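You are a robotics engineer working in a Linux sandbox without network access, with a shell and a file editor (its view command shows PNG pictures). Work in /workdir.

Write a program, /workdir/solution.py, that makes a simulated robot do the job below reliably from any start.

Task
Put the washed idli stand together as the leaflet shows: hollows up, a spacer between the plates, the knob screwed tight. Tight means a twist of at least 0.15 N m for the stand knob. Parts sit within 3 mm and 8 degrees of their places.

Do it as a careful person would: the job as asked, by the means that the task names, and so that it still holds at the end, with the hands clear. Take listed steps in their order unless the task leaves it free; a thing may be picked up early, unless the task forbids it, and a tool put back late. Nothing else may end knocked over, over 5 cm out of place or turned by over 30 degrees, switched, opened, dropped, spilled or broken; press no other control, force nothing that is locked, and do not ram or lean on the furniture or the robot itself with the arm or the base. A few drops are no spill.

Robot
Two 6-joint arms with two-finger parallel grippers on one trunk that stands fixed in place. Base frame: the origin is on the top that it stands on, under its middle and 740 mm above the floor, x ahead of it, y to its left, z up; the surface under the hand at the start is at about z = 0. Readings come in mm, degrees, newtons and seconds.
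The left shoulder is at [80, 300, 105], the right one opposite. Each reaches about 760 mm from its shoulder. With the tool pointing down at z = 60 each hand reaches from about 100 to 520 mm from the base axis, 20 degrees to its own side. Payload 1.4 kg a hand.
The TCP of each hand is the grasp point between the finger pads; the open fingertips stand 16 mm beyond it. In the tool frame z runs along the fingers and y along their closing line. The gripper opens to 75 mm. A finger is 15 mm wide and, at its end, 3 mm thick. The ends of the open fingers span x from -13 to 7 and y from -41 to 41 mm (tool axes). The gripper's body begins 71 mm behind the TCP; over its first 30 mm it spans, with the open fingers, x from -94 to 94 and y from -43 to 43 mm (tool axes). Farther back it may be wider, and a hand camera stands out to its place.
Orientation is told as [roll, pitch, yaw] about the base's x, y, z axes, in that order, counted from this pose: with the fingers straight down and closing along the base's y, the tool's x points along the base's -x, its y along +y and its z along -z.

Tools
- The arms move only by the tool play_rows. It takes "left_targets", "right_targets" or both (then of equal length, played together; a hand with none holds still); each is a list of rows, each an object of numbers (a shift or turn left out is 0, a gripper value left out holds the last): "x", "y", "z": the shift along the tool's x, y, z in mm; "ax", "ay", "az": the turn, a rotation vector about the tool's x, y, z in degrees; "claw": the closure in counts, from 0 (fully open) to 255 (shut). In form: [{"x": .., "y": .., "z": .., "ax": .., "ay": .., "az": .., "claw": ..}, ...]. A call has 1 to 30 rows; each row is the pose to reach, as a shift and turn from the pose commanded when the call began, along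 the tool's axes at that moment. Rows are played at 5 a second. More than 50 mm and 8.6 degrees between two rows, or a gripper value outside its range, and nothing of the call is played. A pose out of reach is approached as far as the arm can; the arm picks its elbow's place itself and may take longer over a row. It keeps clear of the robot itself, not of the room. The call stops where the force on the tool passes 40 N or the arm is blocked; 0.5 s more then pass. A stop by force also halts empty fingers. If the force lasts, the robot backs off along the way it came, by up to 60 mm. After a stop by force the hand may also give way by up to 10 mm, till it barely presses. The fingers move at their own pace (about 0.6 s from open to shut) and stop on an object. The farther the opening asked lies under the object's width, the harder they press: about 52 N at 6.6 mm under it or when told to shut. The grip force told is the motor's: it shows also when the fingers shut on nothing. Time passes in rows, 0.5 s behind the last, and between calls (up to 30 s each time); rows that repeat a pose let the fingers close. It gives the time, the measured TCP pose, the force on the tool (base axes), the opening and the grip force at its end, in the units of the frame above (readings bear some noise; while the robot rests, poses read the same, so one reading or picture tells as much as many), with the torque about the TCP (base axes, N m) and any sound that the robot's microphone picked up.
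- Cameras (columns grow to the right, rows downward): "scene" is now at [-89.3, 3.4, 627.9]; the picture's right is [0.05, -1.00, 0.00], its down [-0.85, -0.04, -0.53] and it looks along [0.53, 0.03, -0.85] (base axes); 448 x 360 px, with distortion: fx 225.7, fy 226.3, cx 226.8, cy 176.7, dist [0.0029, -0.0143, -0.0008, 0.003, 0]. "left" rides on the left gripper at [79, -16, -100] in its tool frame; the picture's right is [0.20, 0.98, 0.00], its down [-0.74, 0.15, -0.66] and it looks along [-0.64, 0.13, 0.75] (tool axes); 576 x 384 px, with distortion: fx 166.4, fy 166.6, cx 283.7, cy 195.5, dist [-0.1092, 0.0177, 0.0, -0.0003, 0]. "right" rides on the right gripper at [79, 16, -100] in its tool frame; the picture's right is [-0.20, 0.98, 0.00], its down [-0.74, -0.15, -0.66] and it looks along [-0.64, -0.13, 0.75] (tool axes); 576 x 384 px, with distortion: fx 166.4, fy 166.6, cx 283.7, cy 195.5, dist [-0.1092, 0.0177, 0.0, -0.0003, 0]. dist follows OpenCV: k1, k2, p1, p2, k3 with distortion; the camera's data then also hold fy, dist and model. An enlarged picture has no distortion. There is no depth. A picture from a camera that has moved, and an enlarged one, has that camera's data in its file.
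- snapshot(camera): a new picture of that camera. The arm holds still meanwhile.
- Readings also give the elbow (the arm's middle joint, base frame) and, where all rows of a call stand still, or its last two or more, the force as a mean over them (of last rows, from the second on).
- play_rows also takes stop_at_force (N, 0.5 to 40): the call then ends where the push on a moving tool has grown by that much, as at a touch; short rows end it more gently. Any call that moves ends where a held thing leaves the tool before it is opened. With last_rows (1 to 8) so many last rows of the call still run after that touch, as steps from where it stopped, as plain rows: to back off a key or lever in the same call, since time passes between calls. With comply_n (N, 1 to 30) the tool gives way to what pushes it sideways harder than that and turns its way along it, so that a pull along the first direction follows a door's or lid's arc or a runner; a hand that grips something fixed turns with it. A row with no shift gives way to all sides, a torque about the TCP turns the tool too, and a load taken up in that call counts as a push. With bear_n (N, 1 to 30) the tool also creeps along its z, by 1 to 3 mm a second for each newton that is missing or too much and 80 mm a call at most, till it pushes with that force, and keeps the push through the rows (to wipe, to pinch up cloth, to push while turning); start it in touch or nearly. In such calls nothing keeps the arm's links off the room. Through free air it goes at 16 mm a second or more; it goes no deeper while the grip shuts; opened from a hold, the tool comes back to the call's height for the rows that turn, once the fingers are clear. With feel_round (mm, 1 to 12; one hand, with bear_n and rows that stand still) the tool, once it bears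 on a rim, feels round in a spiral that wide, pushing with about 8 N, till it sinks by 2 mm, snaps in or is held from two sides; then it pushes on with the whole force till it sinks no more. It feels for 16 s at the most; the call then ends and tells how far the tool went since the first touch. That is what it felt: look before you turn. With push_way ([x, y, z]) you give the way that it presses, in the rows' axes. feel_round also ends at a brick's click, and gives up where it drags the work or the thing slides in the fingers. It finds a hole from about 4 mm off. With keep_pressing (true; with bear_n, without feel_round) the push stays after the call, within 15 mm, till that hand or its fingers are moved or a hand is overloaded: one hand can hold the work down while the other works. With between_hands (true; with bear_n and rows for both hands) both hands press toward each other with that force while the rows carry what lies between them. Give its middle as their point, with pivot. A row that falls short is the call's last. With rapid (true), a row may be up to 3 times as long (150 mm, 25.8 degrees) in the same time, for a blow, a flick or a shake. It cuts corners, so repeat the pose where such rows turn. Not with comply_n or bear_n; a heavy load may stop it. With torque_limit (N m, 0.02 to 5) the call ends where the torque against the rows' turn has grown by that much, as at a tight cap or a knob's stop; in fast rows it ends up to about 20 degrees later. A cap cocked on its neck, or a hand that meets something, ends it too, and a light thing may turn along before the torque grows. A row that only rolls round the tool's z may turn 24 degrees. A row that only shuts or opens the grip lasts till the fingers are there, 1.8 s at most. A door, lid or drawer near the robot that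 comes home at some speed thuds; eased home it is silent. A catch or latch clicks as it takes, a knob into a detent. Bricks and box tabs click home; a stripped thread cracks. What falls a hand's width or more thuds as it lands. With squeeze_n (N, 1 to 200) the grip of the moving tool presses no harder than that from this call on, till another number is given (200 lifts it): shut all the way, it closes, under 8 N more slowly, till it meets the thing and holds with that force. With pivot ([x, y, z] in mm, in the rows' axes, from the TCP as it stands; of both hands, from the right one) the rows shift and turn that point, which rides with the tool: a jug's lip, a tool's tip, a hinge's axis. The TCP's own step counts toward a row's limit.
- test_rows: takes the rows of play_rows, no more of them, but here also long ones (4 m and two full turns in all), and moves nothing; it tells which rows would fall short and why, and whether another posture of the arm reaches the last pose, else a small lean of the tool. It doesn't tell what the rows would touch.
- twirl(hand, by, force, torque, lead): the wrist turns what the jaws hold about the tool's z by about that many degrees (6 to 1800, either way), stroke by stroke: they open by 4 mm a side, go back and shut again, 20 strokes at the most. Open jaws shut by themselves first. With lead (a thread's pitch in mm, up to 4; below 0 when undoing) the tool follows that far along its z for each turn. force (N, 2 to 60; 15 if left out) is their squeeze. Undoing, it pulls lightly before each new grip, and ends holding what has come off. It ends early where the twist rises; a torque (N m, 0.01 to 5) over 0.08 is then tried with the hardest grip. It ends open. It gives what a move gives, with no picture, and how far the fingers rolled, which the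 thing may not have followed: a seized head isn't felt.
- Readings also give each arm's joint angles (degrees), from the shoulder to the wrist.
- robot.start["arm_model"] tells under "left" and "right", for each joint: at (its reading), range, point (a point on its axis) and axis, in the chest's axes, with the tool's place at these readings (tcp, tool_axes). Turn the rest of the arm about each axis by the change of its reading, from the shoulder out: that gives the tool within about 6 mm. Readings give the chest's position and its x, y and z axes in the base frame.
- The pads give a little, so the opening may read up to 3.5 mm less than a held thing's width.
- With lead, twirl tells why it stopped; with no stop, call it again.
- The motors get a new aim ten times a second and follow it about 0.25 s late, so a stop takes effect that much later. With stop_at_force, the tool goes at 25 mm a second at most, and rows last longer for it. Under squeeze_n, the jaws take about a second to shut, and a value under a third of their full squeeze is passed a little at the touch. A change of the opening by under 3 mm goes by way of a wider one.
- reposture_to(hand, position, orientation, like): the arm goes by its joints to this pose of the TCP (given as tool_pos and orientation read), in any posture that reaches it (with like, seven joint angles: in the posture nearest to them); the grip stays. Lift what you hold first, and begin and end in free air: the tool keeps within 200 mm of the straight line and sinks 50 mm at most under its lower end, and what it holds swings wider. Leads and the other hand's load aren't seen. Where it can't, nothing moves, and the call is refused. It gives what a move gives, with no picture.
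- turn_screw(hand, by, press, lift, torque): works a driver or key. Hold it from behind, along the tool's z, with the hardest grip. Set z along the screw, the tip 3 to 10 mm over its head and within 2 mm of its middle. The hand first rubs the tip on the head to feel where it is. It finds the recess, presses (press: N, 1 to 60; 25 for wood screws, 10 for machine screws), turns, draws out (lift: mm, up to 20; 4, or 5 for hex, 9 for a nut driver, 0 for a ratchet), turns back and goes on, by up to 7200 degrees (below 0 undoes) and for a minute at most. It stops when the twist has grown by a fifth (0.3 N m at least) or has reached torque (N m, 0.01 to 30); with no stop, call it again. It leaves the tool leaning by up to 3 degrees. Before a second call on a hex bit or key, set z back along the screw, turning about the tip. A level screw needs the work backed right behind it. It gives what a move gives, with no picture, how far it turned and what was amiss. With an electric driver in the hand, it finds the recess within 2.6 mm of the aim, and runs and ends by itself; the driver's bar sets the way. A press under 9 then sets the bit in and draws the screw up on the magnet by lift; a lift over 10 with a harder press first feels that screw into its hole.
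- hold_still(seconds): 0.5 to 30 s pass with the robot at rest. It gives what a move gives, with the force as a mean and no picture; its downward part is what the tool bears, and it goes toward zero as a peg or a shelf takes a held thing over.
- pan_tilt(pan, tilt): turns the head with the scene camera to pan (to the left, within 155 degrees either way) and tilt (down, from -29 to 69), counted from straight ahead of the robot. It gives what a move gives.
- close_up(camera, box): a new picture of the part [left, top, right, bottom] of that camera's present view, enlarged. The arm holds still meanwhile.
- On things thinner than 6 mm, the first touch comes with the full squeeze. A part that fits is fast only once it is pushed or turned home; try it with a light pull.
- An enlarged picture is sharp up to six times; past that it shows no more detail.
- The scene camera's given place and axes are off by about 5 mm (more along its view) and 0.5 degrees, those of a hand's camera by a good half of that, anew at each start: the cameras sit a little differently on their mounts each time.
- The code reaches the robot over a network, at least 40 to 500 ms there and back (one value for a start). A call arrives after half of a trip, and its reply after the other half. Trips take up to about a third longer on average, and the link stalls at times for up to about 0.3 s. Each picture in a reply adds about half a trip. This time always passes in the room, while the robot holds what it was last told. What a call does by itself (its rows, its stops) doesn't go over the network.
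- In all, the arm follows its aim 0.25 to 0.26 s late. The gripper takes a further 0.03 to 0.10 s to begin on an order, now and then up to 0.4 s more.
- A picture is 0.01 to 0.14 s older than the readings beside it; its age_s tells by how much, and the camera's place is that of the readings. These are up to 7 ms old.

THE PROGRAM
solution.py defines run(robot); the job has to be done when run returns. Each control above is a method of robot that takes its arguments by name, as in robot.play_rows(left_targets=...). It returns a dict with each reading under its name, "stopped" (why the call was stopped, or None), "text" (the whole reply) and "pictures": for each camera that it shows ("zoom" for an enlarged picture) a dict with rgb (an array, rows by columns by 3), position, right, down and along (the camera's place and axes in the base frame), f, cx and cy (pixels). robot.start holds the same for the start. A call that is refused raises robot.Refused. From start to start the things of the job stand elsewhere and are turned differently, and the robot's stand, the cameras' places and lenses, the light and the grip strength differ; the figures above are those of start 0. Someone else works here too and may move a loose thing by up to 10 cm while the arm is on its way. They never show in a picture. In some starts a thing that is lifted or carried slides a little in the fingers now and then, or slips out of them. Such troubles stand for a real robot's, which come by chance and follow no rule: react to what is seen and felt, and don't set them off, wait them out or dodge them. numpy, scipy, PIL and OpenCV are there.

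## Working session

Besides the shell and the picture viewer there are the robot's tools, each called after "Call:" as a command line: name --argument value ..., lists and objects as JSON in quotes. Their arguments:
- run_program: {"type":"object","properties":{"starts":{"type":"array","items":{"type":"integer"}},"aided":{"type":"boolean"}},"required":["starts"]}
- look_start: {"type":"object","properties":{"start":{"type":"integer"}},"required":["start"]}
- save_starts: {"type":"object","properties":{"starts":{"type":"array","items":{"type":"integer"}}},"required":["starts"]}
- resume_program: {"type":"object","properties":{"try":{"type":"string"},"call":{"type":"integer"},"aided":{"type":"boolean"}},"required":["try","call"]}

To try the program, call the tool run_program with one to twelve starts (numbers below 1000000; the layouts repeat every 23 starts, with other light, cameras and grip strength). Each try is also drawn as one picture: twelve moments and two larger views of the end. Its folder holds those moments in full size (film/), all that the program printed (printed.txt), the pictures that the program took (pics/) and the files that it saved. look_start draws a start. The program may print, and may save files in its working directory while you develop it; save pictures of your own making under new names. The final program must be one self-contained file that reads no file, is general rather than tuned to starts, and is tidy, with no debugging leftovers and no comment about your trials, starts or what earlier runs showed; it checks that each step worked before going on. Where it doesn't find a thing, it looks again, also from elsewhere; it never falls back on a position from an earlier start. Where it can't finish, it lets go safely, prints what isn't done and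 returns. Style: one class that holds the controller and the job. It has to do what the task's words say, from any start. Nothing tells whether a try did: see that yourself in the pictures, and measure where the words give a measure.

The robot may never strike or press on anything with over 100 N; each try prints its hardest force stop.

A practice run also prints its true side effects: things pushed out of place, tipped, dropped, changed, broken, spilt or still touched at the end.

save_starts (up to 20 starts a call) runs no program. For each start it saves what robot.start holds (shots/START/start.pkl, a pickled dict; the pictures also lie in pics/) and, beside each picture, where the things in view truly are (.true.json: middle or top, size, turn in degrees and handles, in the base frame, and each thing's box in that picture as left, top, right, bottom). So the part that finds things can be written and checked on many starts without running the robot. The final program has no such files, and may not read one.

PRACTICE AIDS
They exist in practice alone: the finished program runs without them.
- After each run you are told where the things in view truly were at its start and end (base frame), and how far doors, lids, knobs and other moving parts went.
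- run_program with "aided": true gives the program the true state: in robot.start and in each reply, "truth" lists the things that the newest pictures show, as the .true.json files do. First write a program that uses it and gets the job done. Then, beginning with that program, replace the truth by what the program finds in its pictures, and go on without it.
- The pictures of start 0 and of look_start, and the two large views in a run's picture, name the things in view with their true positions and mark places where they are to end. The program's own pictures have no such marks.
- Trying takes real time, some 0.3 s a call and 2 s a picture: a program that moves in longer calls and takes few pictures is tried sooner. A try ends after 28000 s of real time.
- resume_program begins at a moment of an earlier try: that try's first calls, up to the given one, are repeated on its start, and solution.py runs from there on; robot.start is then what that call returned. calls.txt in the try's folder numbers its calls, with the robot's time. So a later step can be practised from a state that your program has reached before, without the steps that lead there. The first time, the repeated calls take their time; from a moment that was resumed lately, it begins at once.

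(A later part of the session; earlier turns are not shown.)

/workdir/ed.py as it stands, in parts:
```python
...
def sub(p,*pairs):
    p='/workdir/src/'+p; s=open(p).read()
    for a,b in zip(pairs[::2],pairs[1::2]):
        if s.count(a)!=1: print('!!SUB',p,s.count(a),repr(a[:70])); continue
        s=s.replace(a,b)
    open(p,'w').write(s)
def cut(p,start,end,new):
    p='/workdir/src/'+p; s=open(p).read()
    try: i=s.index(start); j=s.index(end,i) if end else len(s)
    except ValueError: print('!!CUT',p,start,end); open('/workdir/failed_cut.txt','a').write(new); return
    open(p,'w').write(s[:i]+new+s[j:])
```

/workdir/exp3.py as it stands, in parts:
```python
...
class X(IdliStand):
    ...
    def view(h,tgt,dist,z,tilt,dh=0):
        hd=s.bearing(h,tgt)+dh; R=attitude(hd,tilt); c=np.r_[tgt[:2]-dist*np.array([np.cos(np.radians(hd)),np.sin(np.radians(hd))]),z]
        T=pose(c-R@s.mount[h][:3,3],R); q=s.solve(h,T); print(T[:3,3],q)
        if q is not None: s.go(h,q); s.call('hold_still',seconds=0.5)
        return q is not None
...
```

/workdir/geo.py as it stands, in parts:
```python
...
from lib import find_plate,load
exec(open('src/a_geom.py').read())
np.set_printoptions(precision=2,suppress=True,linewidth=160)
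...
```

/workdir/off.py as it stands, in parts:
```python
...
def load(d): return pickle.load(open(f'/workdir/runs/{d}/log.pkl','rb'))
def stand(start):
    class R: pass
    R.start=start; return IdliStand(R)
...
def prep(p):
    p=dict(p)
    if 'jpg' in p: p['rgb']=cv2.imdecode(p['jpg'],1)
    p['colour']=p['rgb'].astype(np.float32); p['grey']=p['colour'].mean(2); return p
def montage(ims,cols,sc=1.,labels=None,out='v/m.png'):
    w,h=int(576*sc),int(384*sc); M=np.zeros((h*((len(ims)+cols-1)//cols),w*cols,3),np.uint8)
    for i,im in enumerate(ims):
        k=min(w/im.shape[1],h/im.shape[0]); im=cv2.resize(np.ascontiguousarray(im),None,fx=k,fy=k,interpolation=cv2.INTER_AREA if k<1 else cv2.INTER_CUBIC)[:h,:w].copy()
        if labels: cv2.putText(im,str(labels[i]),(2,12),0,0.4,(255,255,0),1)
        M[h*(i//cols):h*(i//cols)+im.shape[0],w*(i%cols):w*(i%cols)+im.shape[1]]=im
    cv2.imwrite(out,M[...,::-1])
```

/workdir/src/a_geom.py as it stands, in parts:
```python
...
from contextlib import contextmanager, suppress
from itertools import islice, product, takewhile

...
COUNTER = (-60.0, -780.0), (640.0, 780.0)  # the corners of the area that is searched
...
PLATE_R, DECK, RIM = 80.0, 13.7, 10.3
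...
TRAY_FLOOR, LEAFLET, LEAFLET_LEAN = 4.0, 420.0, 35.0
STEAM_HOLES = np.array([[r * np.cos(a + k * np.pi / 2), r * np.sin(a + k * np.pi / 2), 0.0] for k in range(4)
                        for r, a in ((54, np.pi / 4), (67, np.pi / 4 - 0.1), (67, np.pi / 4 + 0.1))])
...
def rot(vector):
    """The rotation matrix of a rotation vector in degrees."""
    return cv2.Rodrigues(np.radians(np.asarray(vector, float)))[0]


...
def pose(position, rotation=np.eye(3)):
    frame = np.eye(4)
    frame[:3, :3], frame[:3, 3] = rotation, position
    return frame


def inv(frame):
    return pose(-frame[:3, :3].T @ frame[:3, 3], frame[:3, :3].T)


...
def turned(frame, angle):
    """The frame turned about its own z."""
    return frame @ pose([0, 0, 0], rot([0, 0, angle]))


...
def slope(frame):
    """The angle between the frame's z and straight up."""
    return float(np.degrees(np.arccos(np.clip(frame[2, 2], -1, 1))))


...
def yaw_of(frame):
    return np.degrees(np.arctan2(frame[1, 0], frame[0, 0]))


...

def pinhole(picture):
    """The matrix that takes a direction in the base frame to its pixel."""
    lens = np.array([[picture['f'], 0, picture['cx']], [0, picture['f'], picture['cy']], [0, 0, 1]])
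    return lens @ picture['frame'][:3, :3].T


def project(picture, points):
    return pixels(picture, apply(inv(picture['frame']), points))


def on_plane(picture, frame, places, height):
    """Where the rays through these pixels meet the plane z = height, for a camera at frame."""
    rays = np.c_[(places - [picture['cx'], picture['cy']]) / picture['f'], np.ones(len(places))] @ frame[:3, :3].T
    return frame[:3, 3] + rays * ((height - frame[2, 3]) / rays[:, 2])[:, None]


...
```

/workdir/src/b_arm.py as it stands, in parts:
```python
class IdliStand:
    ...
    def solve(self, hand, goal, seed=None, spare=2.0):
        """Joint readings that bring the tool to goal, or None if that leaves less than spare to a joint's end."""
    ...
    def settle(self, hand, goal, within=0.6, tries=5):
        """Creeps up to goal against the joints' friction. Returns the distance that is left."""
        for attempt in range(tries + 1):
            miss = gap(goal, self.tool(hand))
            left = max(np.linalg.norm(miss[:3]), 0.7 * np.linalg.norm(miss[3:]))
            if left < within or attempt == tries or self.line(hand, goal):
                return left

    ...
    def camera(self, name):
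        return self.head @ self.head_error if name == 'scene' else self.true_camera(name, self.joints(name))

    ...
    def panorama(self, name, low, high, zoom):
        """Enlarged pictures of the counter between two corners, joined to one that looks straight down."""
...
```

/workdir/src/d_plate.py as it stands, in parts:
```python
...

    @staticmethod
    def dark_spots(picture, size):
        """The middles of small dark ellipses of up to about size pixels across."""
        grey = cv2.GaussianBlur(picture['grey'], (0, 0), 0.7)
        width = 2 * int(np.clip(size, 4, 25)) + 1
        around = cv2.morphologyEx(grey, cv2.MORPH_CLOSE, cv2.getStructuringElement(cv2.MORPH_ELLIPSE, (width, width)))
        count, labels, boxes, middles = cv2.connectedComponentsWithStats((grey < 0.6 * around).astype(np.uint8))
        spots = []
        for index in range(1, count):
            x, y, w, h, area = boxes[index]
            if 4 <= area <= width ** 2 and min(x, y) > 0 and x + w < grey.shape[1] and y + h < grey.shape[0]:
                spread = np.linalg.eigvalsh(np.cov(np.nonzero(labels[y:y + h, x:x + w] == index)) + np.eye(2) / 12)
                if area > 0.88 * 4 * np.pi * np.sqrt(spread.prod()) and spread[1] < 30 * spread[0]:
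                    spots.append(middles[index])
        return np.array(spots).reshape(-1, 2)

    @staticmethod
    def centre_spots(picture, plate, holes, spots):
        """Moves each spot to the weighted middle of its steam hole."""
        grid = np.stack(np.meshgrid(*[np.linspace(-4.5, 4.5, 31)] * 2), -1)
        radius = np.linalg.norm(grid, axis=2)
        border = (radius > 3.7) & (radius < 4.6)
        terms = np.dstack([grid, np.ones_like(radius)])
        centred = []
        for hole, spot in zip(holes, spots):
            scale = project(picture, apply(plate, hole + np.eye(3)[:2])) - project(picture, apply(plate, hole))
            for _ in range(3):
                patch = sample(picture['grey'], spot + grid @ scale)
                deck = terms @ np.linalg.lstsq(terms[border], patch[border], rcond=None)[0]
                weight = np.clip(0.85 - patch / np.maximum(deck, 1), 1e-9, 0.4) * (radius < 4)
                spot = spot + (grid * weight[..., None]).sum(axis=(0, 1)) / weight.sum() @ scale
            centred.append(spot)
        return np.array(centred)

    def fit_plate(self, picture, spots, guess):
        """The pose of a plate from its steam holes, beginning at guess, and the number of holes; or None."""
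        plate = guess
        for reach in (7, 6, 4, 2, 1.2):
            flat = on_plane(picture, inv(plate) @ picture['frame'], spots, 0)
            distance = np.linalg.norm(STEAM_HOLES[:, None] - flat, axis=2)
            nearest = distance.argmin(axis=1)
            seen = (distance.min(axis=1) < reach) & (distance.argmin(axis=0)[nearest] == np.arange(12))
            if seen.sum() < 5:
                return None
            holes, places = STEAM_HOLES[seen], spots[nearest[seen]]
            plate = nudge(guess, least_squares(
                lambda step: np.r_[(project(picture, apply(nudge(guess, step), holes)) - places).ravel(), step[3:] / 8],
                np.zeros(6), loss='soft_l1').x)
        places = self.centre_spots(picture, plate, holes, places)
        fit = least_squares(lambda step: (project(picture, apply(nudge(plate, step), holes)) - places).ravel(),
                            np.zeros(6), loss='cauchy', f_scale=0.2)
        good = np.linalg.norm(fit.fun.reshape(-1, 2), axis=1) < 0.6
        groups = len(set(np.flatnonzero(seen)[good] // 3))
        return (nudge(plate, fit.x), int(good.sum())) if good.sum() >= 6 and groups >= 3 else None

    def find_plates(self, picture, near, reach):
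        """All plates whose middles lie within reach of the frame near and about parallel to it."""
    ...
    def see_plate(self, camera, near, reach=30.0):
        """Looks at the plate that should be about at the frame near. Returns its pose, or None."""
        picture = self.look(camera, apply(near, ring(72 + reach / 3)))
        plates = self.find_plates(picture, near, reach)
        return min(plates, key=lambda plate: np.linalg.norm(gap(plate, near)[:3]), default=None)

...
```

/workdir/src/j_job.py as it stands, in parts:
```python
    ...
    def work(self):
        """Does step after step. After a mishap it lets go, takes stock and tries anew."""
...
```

```bash
cd /workdir && for s in 57 59; do echo == $s; cat runs/033_start$s/printed.txt | cut -c1-150; sed -n '/DROP/,$p' runs/033_start$s/notes.txt | grep -v peer | cut -c1-330 | head -24; done
```

```text
== 57
DROP spacer [270.  -82.8 163.2]
Trying again: the right arm was stopped on its way: slip.
Trying again: the stand cannot be found.
Trying again: the stand cannot be found.
Trying again: the stand cannot be found.
Trying again: the stand cannot be found.
Trying again: the stand cannot be found.
Trying again: the stand cannot be found.
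Not done, as the stand cannot be found. Still to do: put on a spacer, put on a plate, put on a spacer, put on a plate, put on a knob, tighten the knob
295 254s DROP spacer at [270.  -82.8 163.2]
296 258s   SND ['heard: thud']
296 258s !! approach the right arm was stopped on its way: slip
296 258s let_go
300 264s survey
323 264s     see knob scene  [ 421.2 -325.9   23.5] -> [-0.1 -0.5 -0.1 -0.  -0.   0. ] q0.94
324 264s     see spacer scene  [ 277.5 -652.1   12. ] -> [ 0.4 -0.4  0.  -0.  -0.  -0. ] q0.75
324 264s   = None {'plate': '([ 385.7 -468.8   17.9]/0 [440.6 241.1  18.3]/0)', 'spacer': '([ 277.9 -652.5   12. ]/0)', 'knob': '([ 421.  -326.4   23.4]/0)'} ['[ 400.  -740.3    0. ]/0', '[344.  449.5   0. ]/0', '[ 531.5 -203.4    0. ]/35']
324 264s search
324 264s inspect spacer [-47. -21.   9.]/90
345 322s inspect spacer [ 580.9 -549.     9. ]/90
356 332s inspect spacer [ 214.9 -219.2    9. ]/90
367 341s inspect spacer [ 186.9 -134.8    9. ]/90
371 346s inspect spacer [ 161.8 -262.    13. ]/90
391 366s inspect spacer [276.9 -64.4  63.4]/0
397 379s inspect spacer [ 359.  -454.1   18.9]/90
401 384s inspect spacer [ 371.  -517.5   18.9]/90
405 386s inspect spacer [487.3 275.8  19.3]/90
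411 394s inspect spacer [ 422.4 -440.1   18.9]/90
417 402s   = None {'plate': '([ 385.7 -468.8   17.9]/0 [440.6 241.1  18.3]/0)', 'spacer': '([ 277.9 -652.5   12. ]/0)', 'knob': '([ 421.  -326.4   23.4]/0)'} ['[ 400.  -740.3    0. ]/0', '[344.  449.5   0. ]/0', '[ 531.5 -203.4    0. ]/35']
419 407s let_go
419 407s survey
442 407s     see knob scene  [ 421.2 -325.9   23.5] -> [-0.2 -0.5 -0.1 -0.  -0.   0. ] q0.93
443 407s     see spacer scene  [298.6 -49.   12. ] -> [ 0.4  0.5  0.  -0.  -0.   0. ] q0.82
== 59
DROP spacer [ 269.7 -113.   180.1]
Trying again: the right arm was stopped on its way: slip.
Trying again: the stand cannot be found.
Trying again: the stand cannot be found.
Trying again: the stand cannot be found.
Trying again: the stand cannot be found.
Trying again: the stand cannot be found.
Trying again: the stand cannot be found.
Not done, as the stand cannot be found. Still to do: put on a spacer, put on a plate, put on a spacer, put on a plate, put on a knob, tighten the knob
290 348s DROP spacer at [ 269.7 -113.   180.1]
291 354s !! approach the right arm was stopped on its way: slip
291 354s let_go
295 361s survey
318 361s     see knob scene  [ 437.7 -343.9   23.5] -> [ 0.2 -0.3 -0.  -0.  -0.   0. ] q0.95
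319 361s     see spacer scene  [444.1  16.9  12. ] -> [-0.4 -0.2 -0.   0.   0.   0. ] q0.87
319 361s   = None {'plate': '([ 426.7 -490.5   17.6]/0 [424.7 288.9  17.8]/0)', 'spacer': '([443.7  16.7  12. ]/0)', 'knob': '([ 437.9 -344.2   23.5]/0)'} ['[ 302.  -692.7    0. ]/0', '[252.  497.4   0. ]/0', '[ 547.2 -105.6    0. ]/35']
319 361s search
319 361s inspect spacer [-45. -23.   9.]/90
319 361s inspect spacer [309. -51.  12.]/0
337 434s inspect spacer [ 363.1 -685.     9. ]/90
337 434s inspect spacer [ 351.  -671.3    9. ]/90
344 444s inspect spacer [ 584.9 -561.1    9. ]/90
348 452s inspect spacer [ 402.8 -290.8   13. ]/90
359 461s inspect spacer [ 416.  -331.2   16. ]/0
363 469s inspect spacer [ 285.1 -195.     9. ]/90
374 479s inspect spacer [247.1 -23.    9. ]/90
378 487s inspect spacer [197.  -50.9   9. ]/90
391 502s inspect spacer [497.  358.8   9. ]/90
409 524s inspect spacer [171.2 -21.    9. ]/90
417 540s inspect spacer [471.4 323.6  18.8]/90
423 553s inspect spacer [ 251.6 -154.8   60.9]/90
429 563s inspect spacer [ 418.  -543.2   18.6]/90
433 569s inspect spacer [ 457.4 -461.8   18.6]/90
```

```bash
cd /workdir && cat off.py mont.py ls_log.py | head -90; for s in 57 59; do ls runs/033_start$s/film; ls runs/033_start$s/pics | wc -l; done; cat runs/028_start88/printed.txt; grep -l "slip\|SND" runs/0[12]*/notes.txt | head -30
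```

```text
import sys,pickle,glob,json,time,numpy as np
exec(''.join(open(f).read() for f in sorted(glob.glob('/workdir/src/[a-z]_*.py'))))
np.set_printoptions(precision=2,suppress=True,linewidth=190)
def load(d): return pickle.load(open(f'/workdir/runs/{d}/log.pkl','rb'))
def stand(start):
    class R: pass
    R.start=start; return IdliStand(R)
def shot(n):
    st=pickle.load(open(f'/workdir/shots/{n}/start.pkl','rb')); T={}
    for f in glob.glob(f'/workdir/shots/{n}/pics/*.true.json'):
        for t in json.load(open(f))['things']: T[tuple(t['centre'])]=t
    return st,list(T.values())
def prep(p):
    p=dict(p)
    if 'jpg' in p: p['rgb']=cv2.imdecode(p['jpg'],1)
    p['colour']=p['rgb'].astype(np.float32); p['grey']=p['colour'].mean(2); return p
def montage(ims,cols,sc=1.,labels=None,out='v/m.png'):
    w,h=int(576*sc),int(384*sc); M=np.zeros((h*((len(ims)+cols-1)//cols),w*cols,3),np.uint8)
    for i,im in enumerate(ims):
        k=min(w/im.shape[1],h/im.shape[0]); im=cv2.resize(np.ascontiguousarray(im),None,fx=k,fy=k,interpolation=cv2.INTER_AREA if k<1 else cv2.INTER_CUBIC)[:h,:w].copy()
        if labels: cv2.putText(im,str(labels[i]),(2,12),0,0.4,(255,255,0),1)
        M[h*(i//cols):h*(i//cols)+im.shape[0],w*(i%cols):w*(i%cols)+im.shape[1]]=im
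    cv2.imwrite(out,M[...,::-1])
import sys,glob
from PIL import Image,ImageDraw
out,cols,sc=sys.argv[1],int(sys.argv[2]),float(sys.argv[3]); fs=sys.argv[4:]
w,h=int(576*sc),int(384*sc)
M=Image.new('RGB',(w*cols,h*((len(fs)+cols-1)//cols)))
for i,f in enumerate(fs):
    im=Image.open(f).convert('RGB'); k=min(w/im.width,h/im.height); im=im.resize((int(im.width*k),int(im.height*k)),Image.LANCZOS)
    ImageDraw.Draw(im).text((2,2),f.split('/')[-1][:-4],fill=(255,255,0))
    M.paste(im,(w*(i%cols),h*(i//cols)))
M.save(out)
from off import *
L=load(sys.argv[1]); es=[e for e in L['log'] if any(e['tag'].startswith(t) for t in sys.argv[2].split(','))]
print(len(es)); es=es[int(sys.argv[3]):int(sys.argv[4])]
montage([e['pic']['rgb'] for e in es],int(sys.argv[5]),float(sys.argv[6]),[f"{e['n']} {e['cam']} {e['tag']}" for e in es])
00_0s.png
01_30s.png
02_65s.png
03_89s.png
04_113s.png
05_157s.png
06_195s.png
07_275s.png
08_360s.png
09_449s.png
10_621s.png
11_686s.png
952
00_0s.png
01_59s.png
02_100s.png
03_161s.png
04_250s.png
05_413s.png
06_569s.png
07_790s.png
08_980s.png
09_1233s.png
10_1442s.png
11_1780s.png
1138
Trying again: the plate is no longer where it was.
Trying again: the left arm was stopped on its way: stopped in row 10 (left hand): the held thing left the tool; the commanded pose is now the measured one.
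The idli stand is put together and its knob is tight.
runs/018_start54/notes.txt
runs/020_start59/notes.txt
runs/020_start63/notes.txt
runs/029_start49/notes.txt
runs/029_start50/notes.txt
runs/029_start51/notes.txt
runs/029_start53/notes.txt
runs/029_start87/notes.txt
runs/029_start89/notes.txt
runs/029_start90/notes.txt
runs/029_start92/notes.txt
```

```bash
cd /workdir && grep -H "left the tool\|slipped out" runs/0[1-3]*/notes.txt | cut -c1-170 | grep -v "!! [a-z_]* the [a-z]* arm" ; cat > t37.py <<'E'
from off import *
ims=[];lab=[]
for d,lo,hi in (('033_start57',300,324),('033_start59',295,319)):
    L=load(d)
    for e in L['log']:
        if lo<e['n']<=hi and e['tag']=='plate':
            print(d,e['n'],e['near'][:3,3],None if e['seen'] is None else (e['seen'][:3,3],slope(e['seen'])))
    for e in L['log']:
        if lo<e['n']<=hi and e['cam']=='scene':
            p=prep(e['pic']); 
            c=np.array([250,-90,60.]) if d.endswith('57') else np.array([255,-135,60.])
            u=project(p,c)
            if 0<u[0]<p['rgb'].shape[1] and 0<u[1]<p['rgb'].shape[0]: ims.append(p['rgb']); lab.append(f"{d} {e['n']} {e['tag']}")
montage(ims,2,1.,lab)
print(lab)
E
python3 t37.py
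```

```text
runs/018_start54/notes.txt:108 190s   STOP play_rows stopped in row 8 (right hand): the held thing left the tool; the commanded pose is now the measured one
runs/018_start54/notes.txt:274 399s   STOP play_rows stopped in row 1 (right hand): the held thing left the tool; the commanded pose is now the measured one
runs/018_start54/notes.txt:274 399s !! lower the right hand was stopped: stopped in row 1 (right hand): the held thing left the tool; the commanded pose is now the measur
runs/018_start54/notes.txt:467 692s   STOP play_rows stopped in row 1 (right hand): the held thing left the tool; the commanded pose is now the measured one
runs/020_start58/notes.txt:200 273s   STOP play_rows stopped in row 9 (left hand): the held thing left the tool; the commanded pose is now the measured one
runs/020_start59/notes.txt:115 164s !! pick the plate slipped out of the fingers
runs/020_start60/notes.txt:366 493s   STOP play_rows stopped in row 1 (left hand): the held thing left the tool; the commanded pose is now the measured one
runs/020_start63/notes.txt:252 268s   STOP play_rows stopped in row 13 (left hand): the held thing left the tool; the commanded pose is now the measured one
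runs/020_start63/notes.txt:598 735s   STOP play_rows stopped in row 9 (right hand): the held thing left the tool; the commanded pose is now the measured one
runs/025_start66/notes.txt:783 1185s   STOP play_rows stopped in row 22 (left hand): the held thing left the tool; the commanded pose is now the measured one
runs/025_start66/notes.txt:783 1185s !! carry_stand the left hand was stopped: stopped in row 22 (left hand): the held thing left the tool; the commanded pose is now the 
runs/028_start88/notes.txt:459 485s   STOP play_rows stopped in row 10 (left hand): the held thing left the tool; the commanded pose is now the measured one
runs/029_start87/notes.txt:451 478s   STOP play_rows stopped in row 9 (right hand): the held thing left the tool; the commanded pose is now the measured one
runs/029_start92/notes.txt:349 303s   STOP play_rows stopped in row 8 (right hand): the held thing left the tool; the commanded pose is now the measured one
runs/033_start60/notes.txt:144 171s !! thread the plate slipped out of the fingers
runs/033_start62/notes.txt:488 522s   STOP play_rows stopped in row 7 (right hand): the held thing left the tool; the commanded pose is now the measured one
runs/033_start63/notes.txt:129 118s !! pick the plate slipped out of the fingers
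runs/033_start63/notes.txt:413 370s   STOP play_rows stopped in row 9 (left hand): the held thing left the tool; the commanded pose is now the measured one
runs/033_start64/notes.txt:523 614s !! pick the plate slipped out of the fingers
['033_start57 310 ', '033_start59 305 ']
```

View /workdir/v/m.png

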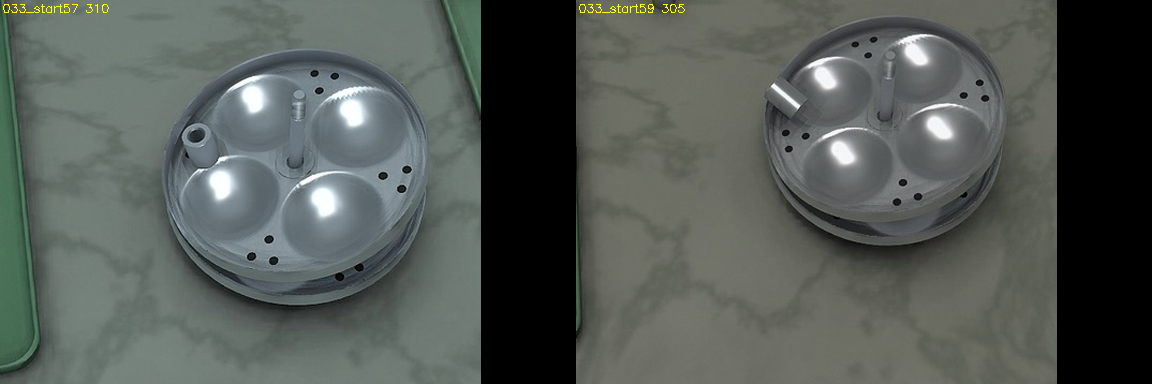

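```bash
cd /workdir && for d in 020_start58 020_start63 028_start88 029_start87 029_start92 033_start62 033_start63; do grep -B12 "left the tool" runs/$d/notes.txt | grep "approach\|set_down\|pick " | grep -v '!!' | tail -1 | sed "s/^/$d /"; done; cat > t38.py <<'E'
from off import *
def pano(L,lo,hi):
    s=stand(L['start']); s.head_error=L['head_error']
    es=[e for e in L['log'] if lo<e['n']<=hi and e['cam']=='scene']
    it=iter(es)
    s.enlarge=lambda name,box: prep(next(it)['pic'])
    s.view=s.panorama('scene',*COUNTER,zoom=4.4)
    return s,list(it)
if __name__=='__main__':
  ims=[]
  for d,lo,hi in (('033_start57',300,324),('033_start59',295,319)):
    L=load(d); s,rest=pano(L,lo,hi)
    print(d,len(rest))
    for p in s.find_plates(s.view,pose([300,0,TRAY_FLOOR+DECK]),900): print(p[:3,3],slope(p))
    near=pose([300,0,TRAY_FLOOR+DECK]); camera=inv(near)@s.view['frame']
    spots=s.dark_spots(s.view,7*s.view['f']/max(np.linalg.norm(camera[:3,3])-70,60))
    im=s.view['colour'].astype(np.uint8).copy()
    for q in spots: cv2.circle(im,tuple(int(v) for v in q),7,(255,0,0),1)
    u=project(s.view,np.array([250,-110,60.])).astype(int); ims.append(im[u[1]-170:u[1]+170,u[0]-200:u[0]+200])
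  montage(ims,2,1.)
E
python3 t38.py
```

```text
020_start58 198 269s approach left plate
020_start63 596 732s approach right plate
028_start88 455 481s approach left plate
029_start87 446 473s approach right plate
029_start92 344 300s approach right plate
033_start62 483 518s approach right plate
033_start63 409 367s approach left plate
033_start57 4
[441.04 241.41  18.09] 0.0941926191232898
[ 385.89 -468.7    17.99] 0.005788445671186811
033_start59 4
[424.66 288.88  18.09] 0.11721382849113478
[ 426.58 -490.3    17.83] 0.020256367203784334
```

View /workdir/v/m.png

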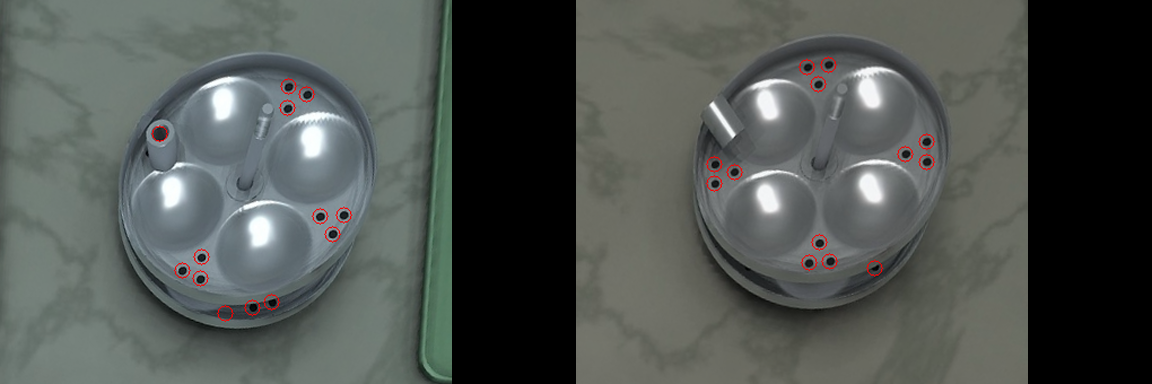

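```bash
cd /workdir && cat > t39.py <<'E'
from off import *
L=load('033_start60')
for n,c,k,r in L['calls']:
    if 285<=n<=303 and 'left_tool_pos' in r: print(n,c,k,r['time'],r['left_tool_pos'],r['left_orientation'],r['left_ft_force'],r['left_opening'],r['stopped'])
    elif 285<=n<=303: print(n,c)
for e in L['log']:
    if e['n'] in (291,): print(e['held']['left'], e['tool']['left'],e['foot'])
E
python3 t39.py; sed -n 292,299p runs/033_start60/calls.txt | cut -c1-250; cat ed.py mkres.py dry.py par.sh
```

```text
285 close_up
286 play_rows {} 320.0 [262.2, 140.5, 126.4] [-1.8, -12.1, -34.7] [-0.1, -1.2, 0.4] 2.1 None
287 play_rows {} 321.4 [262.6, 140.8, 108.7] [-1.7, -12.2, -34.7] [0.3, -1.6, -1.1] 1.6 None
288 play_rows {} 322.9 [262.3, 140.4, 92.2] [-1.8, -12.7, -34.9] [0.7, 0.4, -0.8] 1.6 None
289 play_rows {} 324.6 [262.2, 140.4, 74.3] [-1.7, -12.6, -34.6] [-1.2, 0.1, -2.0] 1.6 None
290 play_rows {} 326.2 [262.6, 139.9, 67.2] [-1.5, -12.9, -35.2] [-0.3, 1.3, 10.4] 1.7 None
291 close_up
292 play_rows {} 327.9 [262.7, 139.9, 64.6] [0.8, -14.9, -36.5] [-2.3, 3.2, 13.8] 1.8 None
293 play_rows {} 329.0 [264.0, 138.5, 59.2] [1.0, -15.0, -36.9] [-3.9, 4.2, 21.7] 2.8 None
294 play_rows {} 330.0 [264.4, 138.0, 58.7] [1.2, -15.2, -37.3] [-4.9, 4.7, 24.2] 2.5 None
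295 play_rows {} 333.1 [263.9, 138.8, 142.0] [0.9, -11.8, -37.2] [-2.0, 1.2, -1.7] 1.6 None
296 test_rows
297 play_rows {} 336.7 [226.1, 409.8, 70.2] [-5.1, -15.8, 14.8] [2.2, -1.5, 2.1] 4.2 None
298 play_rows {} 338.7 [215.6, 429.4, 66.5] [0.5, -14.6, 12.4] [-0.9, -4.5, -1.7] 4.7 None
299 play_rows {} 340.1 [216.2, 433.9, 55.4] [1.2, -14.6, 12.6] [0.9, -3.1, 1.3] 4.6 None
300 play_rows {} 341.4 [217.2, 437.5, 43.7] [2.1, -14.9, 12.4] [0.4, -4.3, 1.2] 5.1 None
301 close_up
302 close_up
303 play_rows {} 343.9 [216.8, 458.0, 46.2] [8.3, -15.3, 11.8] [0.3, -0.3, 0.3] 17.3 None
('plate', array([[ -0.95,  -0.22,  -0.24,  -4.88],
       [ -0.23,   0.97,   0.01, -77.44],
       [  0.23,   0.07,  -0.97,  18.34],
       [  0.  ,   0.  ,   0.  ,   1.  ]])) [[ -0.77   0.6    0.21 263.49]
 [  0.59   0.8   -0.14 141.81]
 [ -0.25   0.02  -0.97  66.54]
 [  0.     0.     0.     1.  ]] [224.42  75.17  -0.04]
292 329.0 s play_rows
293 330.0 s play_rows
294 333.1 s play_rows
295 333.4 s test_rows
296 336.7 s play_rows
297 338.7 s play_rows
298 340.1 s play_rows
299 341.4 s play_rows
"""edit helpers: sub(file, old, new, ...) and cut(file, start, end, new); failures are reported, not raised"""
def sub(p,*pairs):
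    p='/workdir/src/'+p; s=open(p).read()
    for a,b in zip(pairs[::2],pairs[1::2]):
        if s.count(a)!=1: print('!!SUB',p,s.count(a),repr(a[:70])); continue
        s=s.replace(a,b)
    open(p,'w').write(s)
def cut(p,start,end,new):
    p='/workdir/src/'+p; s=open(p).read()
    try: i=s.index(start); j=s.index(end,i) if end else len(s)
    except ValueError: print('!!CUT',p,start,end); open('/workdir/failed_cut.txt','a').write(new); return
    open(p,'w').write(s[:i]+new+s[j:])
"""mkres.py RUN exp.py [state_call] -> exp_res.py with restore(cls, robot)"""
from off import *
import base64,zlib
L=load(sys.argv[1]); st={k:v for k,v in L['start'].items()}
st['pictures']={k:dict(v,rgb=np.zeros_like(v['rgb'])) for k,v in st['pictures'].items()}
state=L['states'][int(sys.argv[3])] if len(sys.argv)>3 else {}
print('states',list(L['states']))
blob=base64.b64encode(zlib.compress(pickle.dumps((st,state)))).decode()
open('exp_res.py','w').write(f'''import base64,zlib,pickle
def restore(cls,robot):
    st,state=pickle.loads(zlib.decompress(base64.b64decode("{blob}")))
    now=robot.start; robot.start=st; s=cls(robot); s.reading=now
    for k,v in state.items(): setattr(s,k,v)
    return s
'''+open(sys.argv[2]).read())
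"""kinematic dry run of the whole job on the stored layouts, with noise and a moved thing"""
from lay import *
import traceback
R={'plate':80,'spacer':9,'knob':17}
class Dry(IdliStand):
    q=None
    def joints(s,h,told=None): return s.q[h].copy()
    def told_tool(s,h): return super().told_tool(h) if s.q is None else s.chain(h,s.q[h])[0]
    def play(s,h,P,since=None,**o): s.q[h]=np.array(P[-1])
    def claw(s,h,o,**k): s.reading[h+'_opening']=min(75,o if o else s.reading[h+'_opening']-14)
    def holds(s,h,k): return True
    def see(s,kind,cam,near,held=False,surer=0): return near.copy()
    def see_plate(s,c,near,reach=0): return near
    def look(s,*a): return None
    def find_plates(s,*a): return []
    def survey(s):
        for h in HANDS: s.park(h)
    def search(s): pass
    def take_stock(s): s.survey()
    def short_rows(s,h,P): return []
    def allows(s,h,t): return True
    def calibrate(s,h):
        s.count=0; super().calibrate(h); s.error[h]=np.zeros(24); s.ev.append('v%d'%s.count); return True
    def route(s,h,g,margin=22.):
        r=super().route(h,g,margin)
        if r is None: s.ev.append('NOWAY(%s %s -> %s)'%(h[0],s.q[h].round(),g.round()))
        else: s.count=getattr(s,'count',0)+1
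        return r
    def knob_slack(s): return s.slack
    def run_down(s,h,t,a,b): s.grasp_knob(h,t,a,12); s.play(h,s.arc(h,t,a,b)); s.slack=0
    def tighten(s,*a): super().tighten(*a); return .3,True
    def shift(s,kind,*a): s.ev.append('SHIFT '+kind); super().shift(kind,*a)
    def set_down(s,h,t): s.ev.append('down%s/%.0f'%(t[:2,3],lean_of(s.held[h][0],t))); super().set_down(h,t)
    def carry_stand(s,p): s.ev.append('CARRY%s'%(p-s.foot)[:2].round()); super().carry_stand(p)
    def pick(s,h,kind,part,g): s.ev.append(kind[0]+h[0].upper()); super().pick(h,kind,part,g)
    def add(s,kind):
        if len(s.stack)==s.when: s.when=-1; s.disturb(kind)
        super().add(kind)
    def disturb(s,kind):
        rng=s.rng; what='stand' if rng.random()<.3 else kind; part=min(s.loose[kind],key=lambda p:apart(p[:3,3],s.foot))
        for _ in range(200):
            a=rng.uniform(0,7); d=rng.uniform(50,100)*np.array([np.cos(a),np.sin(a),0])
            p,r,ob=(s.foot+d,80 if s.stack else 60,s.obstacles([s.foot])) if what=='stand' else (part[:3,3]+d,R[kind],s.obstacles([part]))
            if (np.linalg.norm(ob[:,:2]-p[:2],axis=1)-ob[:,2]).min()<r+5 or any(apply(inv(b),p*[1,1,0])[0]>-r-25 and abs(apply(inv(b),p)[1])<w/2+r for b,w in s.bounds): continue
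            if what=='stand' and any(s.floor(p+m) for m in ring(42,count=12)): continue
            break
        else: return
        if what=='stand':
            s.foot=p; s.stack=[shifted(f,d) for f in s.stack]
        else: s.loose[kind]=[q for q in s.loose[kind] if q is not part]+[shifted(part,d)]
        s.ev.append('<%s to %s>'%(what,p[:2].round()))
def trial(seed,calib_only=False):
    n=seed%23; D=LAY[n]; rng=np.random.default_rng(seed)
    class Rb: start=dict(D['start']); Refused=KeyError
    s=Dry(Rb); s.q={h:PARK.copy() for h in HANDS}; s.ev=[]; s.rng=rng; s.when=rng.integers(8) if seed>=23 else -1
    off=np.r_[rng.normal(0,5,2),0]*(seed>=23)
    s.view=dict(D['view'],colour=D['view']['colour'].astype(np.float32)); s.bounds=[(shifted(b,off),w) for b,w in D['bounds']]; s.foot=D['foot']+off; s.loose={k:[shifted(p,off) for p in v] for k,v in D['loose'].items()}
    out=''; t0=time.time()
    try:
        s.prepare() if calib_only else s.work()
    except Mishap as e: out='FAIL %s'%e
    except Exception: out='CRASH '+traceback.format_exc()
    print(seed,'L%d'%n,*s.ev[:30],out,'%.0fs'%(time.time()-t0),flush=True)
if __name__=='__main__':
    for seed in eval(sys.argv[1]): trial(seed,len(sys.argv)>2)
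#!/bin/sh
# par.sh script lo hi [arg]
cd /workdir; export OMP_NUM_THREADS=1
timeout ${T:-560} python3 $1 "range($2,$3,2)" $4 > /tmp/a.txt 2>&1 &
timeout ${T:-560} python3 $1 "range($2+1,$3,2)" $4 > /tmp/b.txt 2>&1; wait; cat /tmp/a.txt /tmp/b.txt
```

```bash
cd /workdir && cp -r src src_old5
cat > p1.py <<'E'
from ed import *
cut('d_plate.py','    def find_plates(','    def see_plate(','''    @staticmethod
    def parallel_guesses(picture, spots, near, reach):
        """Yields the likeliest poses of a plate that lies about parallel to the frame near."""
        camera = inv(near) @ picture['frame']
        flat, model = on_plane(picture, camera, spots, 0) @ [1, 1j, 0], STEAM_HOLES @ [1, 1j, 0]
        turn = (flat - flat[:, None]) / (model[3:] - model[:3, None])[..., None, None]
        middle = flat[:, None] - turn * model[:3, None, None, None]
        likely = (abs(abs(turn) - 1) < 0.22) & (abs(middle) < reach)
        turn, middle = turn[likely], middle[likely]
        miss = np.array([abs((turn * hole + middle)[:, None] - flat).min(axis=1) for hole in model])
        for index in np.argsort(-np.exp(-(miss / 4) ** 2).sum(axis=0))[:6]:
            place = camera[:3, 3] + ([middle[index].real, middle[index].imag, 0] - camera[:3, 3]) / abs(turn[index])
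            yield near @ pose(place, rot([0, 0, np.angle(turn[index], True)]))

    @staticmethod
    def leaning_guesses(picture, spots, near, reach):
        """Yields poses of a plate, leaning any way, that put three groups of its steam holes onto groups of spots."""
        camera = inv(near) @ picture['frame']
        flat = on_plane(picture, camera, spots, 0)[:, :2]
        groups = {tuple(row) for row in np.linalg.norm(flat - flat[:, None], axis=2) < 21 if row.sum() == 3}
        model = np.c_[STEAM_HOLES[:9, :2], np.ones(9)]
        for trio in permutations([flat[list(group)].mean(axis=0) for group in groups], 3):
            warp = np.linalg.solve(model.reshape(3, 3, 3).mean(axis=1), trio)
            distance = np.linalg.norm((model @ warp)[:, None] - flat, axis=2)
            if np.linalg.det(warp[:2]) > 0.2 and distance.min(axis=1).max() < 4 and np.linalg.norm(warp[2]) < reach:
                _, turn, shift = cv2.solvePnP(STEAM_HOLES[:9], spots[distance.argmin(axis=1)], lens_of(picture), None,
                                              flags=cv2.SOLVEPNP_IPPE)
                yield picture['frame'] @ pose(shift.ravel(), cv2.Rodrigues(turn)[0])

    def find_plates(self, picture, near, reach):
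        """All plates that lie hollows up with their middles within reach of the frame near."""
        camera = inv(near) @ picture['frame']
        spots = self.dark_spots(picture, 7 * picture['f'] / max(np.linalg.norm(camera[:3, 3]) - 70, 60))
        spots = spots[np.linalg.norm(on_plane(picture, camera, spots, 0), axis=1) < reach + 90]
        plates = []
        while len(spots) >= 6:
            plate, most = None, 0
            for guesses in (self.parallel_guesses, self.leaning_guesses):
                for guess in takewhile(lambda _: most < 9, guesses(picture, spots, near, reach)):
                    plate, most = max((plate, most), self.fit_plate(picture, spots, guess), key=lambda fit: fit[1])
            if plate is None:
                break
            plates.append(turned(plate, -90 * round(yaw_of(inv(near) @ plate) / 90)))
            spots = spots[np.linalg.norm(on_plane(picture, inv(plate) @ picture['frame'], spots, 0), axis=1) > 75]
        return plates

''')
sub('d_plate.py','''beginning at guess, and the number of holes; or None."""''','''beginning at guess, or None; and the number of holes that fit."""''',
'''            if seen.sum() < 5:
                return None
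''','''            if seen.sum() < 5:
                return None, 0
''','groups >= 3 else None\n','groups >= 3 else (None, 0)\n')
sub('a_geom.py','from itertools import islice, product, takewhile','from itertools import islice, permutations, product, takewhile',
'''def pinhole(picture):
    """The matrix that takes a direction in the base frame to its pixel."""
    lens = np.array([[picture['f'], 0, picture['cx']], [0, picture['f'], picture['cy']], [0, 0, 1]])
    return lens @ picture['frame'][:3, :3].T
''','''def lens_of(picture):
    return np.array([[picture['f'], 0, picture['cx']], [0, picture['f'], picture['cy']], [0, 0, 1]])


def pinhole(picture):
    """The matrix that takes a direction in the base frame to its pixel."""
    return lens_of(picture) @ picture['frame'][:3, :3].T
''')
E
python3 p1.py && python3 t38.py
```

```text
033_start57 4
[441.04 241.41  18.09] 0.0941926191232898
[ 385.89 -468.7    17.99] 0.005788445671186811
[ 255.45 -120.83   61.4 ] 10.895855287738037
033_start59 4
[424.66 288.88  18.09] 0.11721382849113478
[ 426.58 -490.3    17.83] 0.020256367203784334
[ 268.71 -119.88   60.9 ] 10.767231260983637
```

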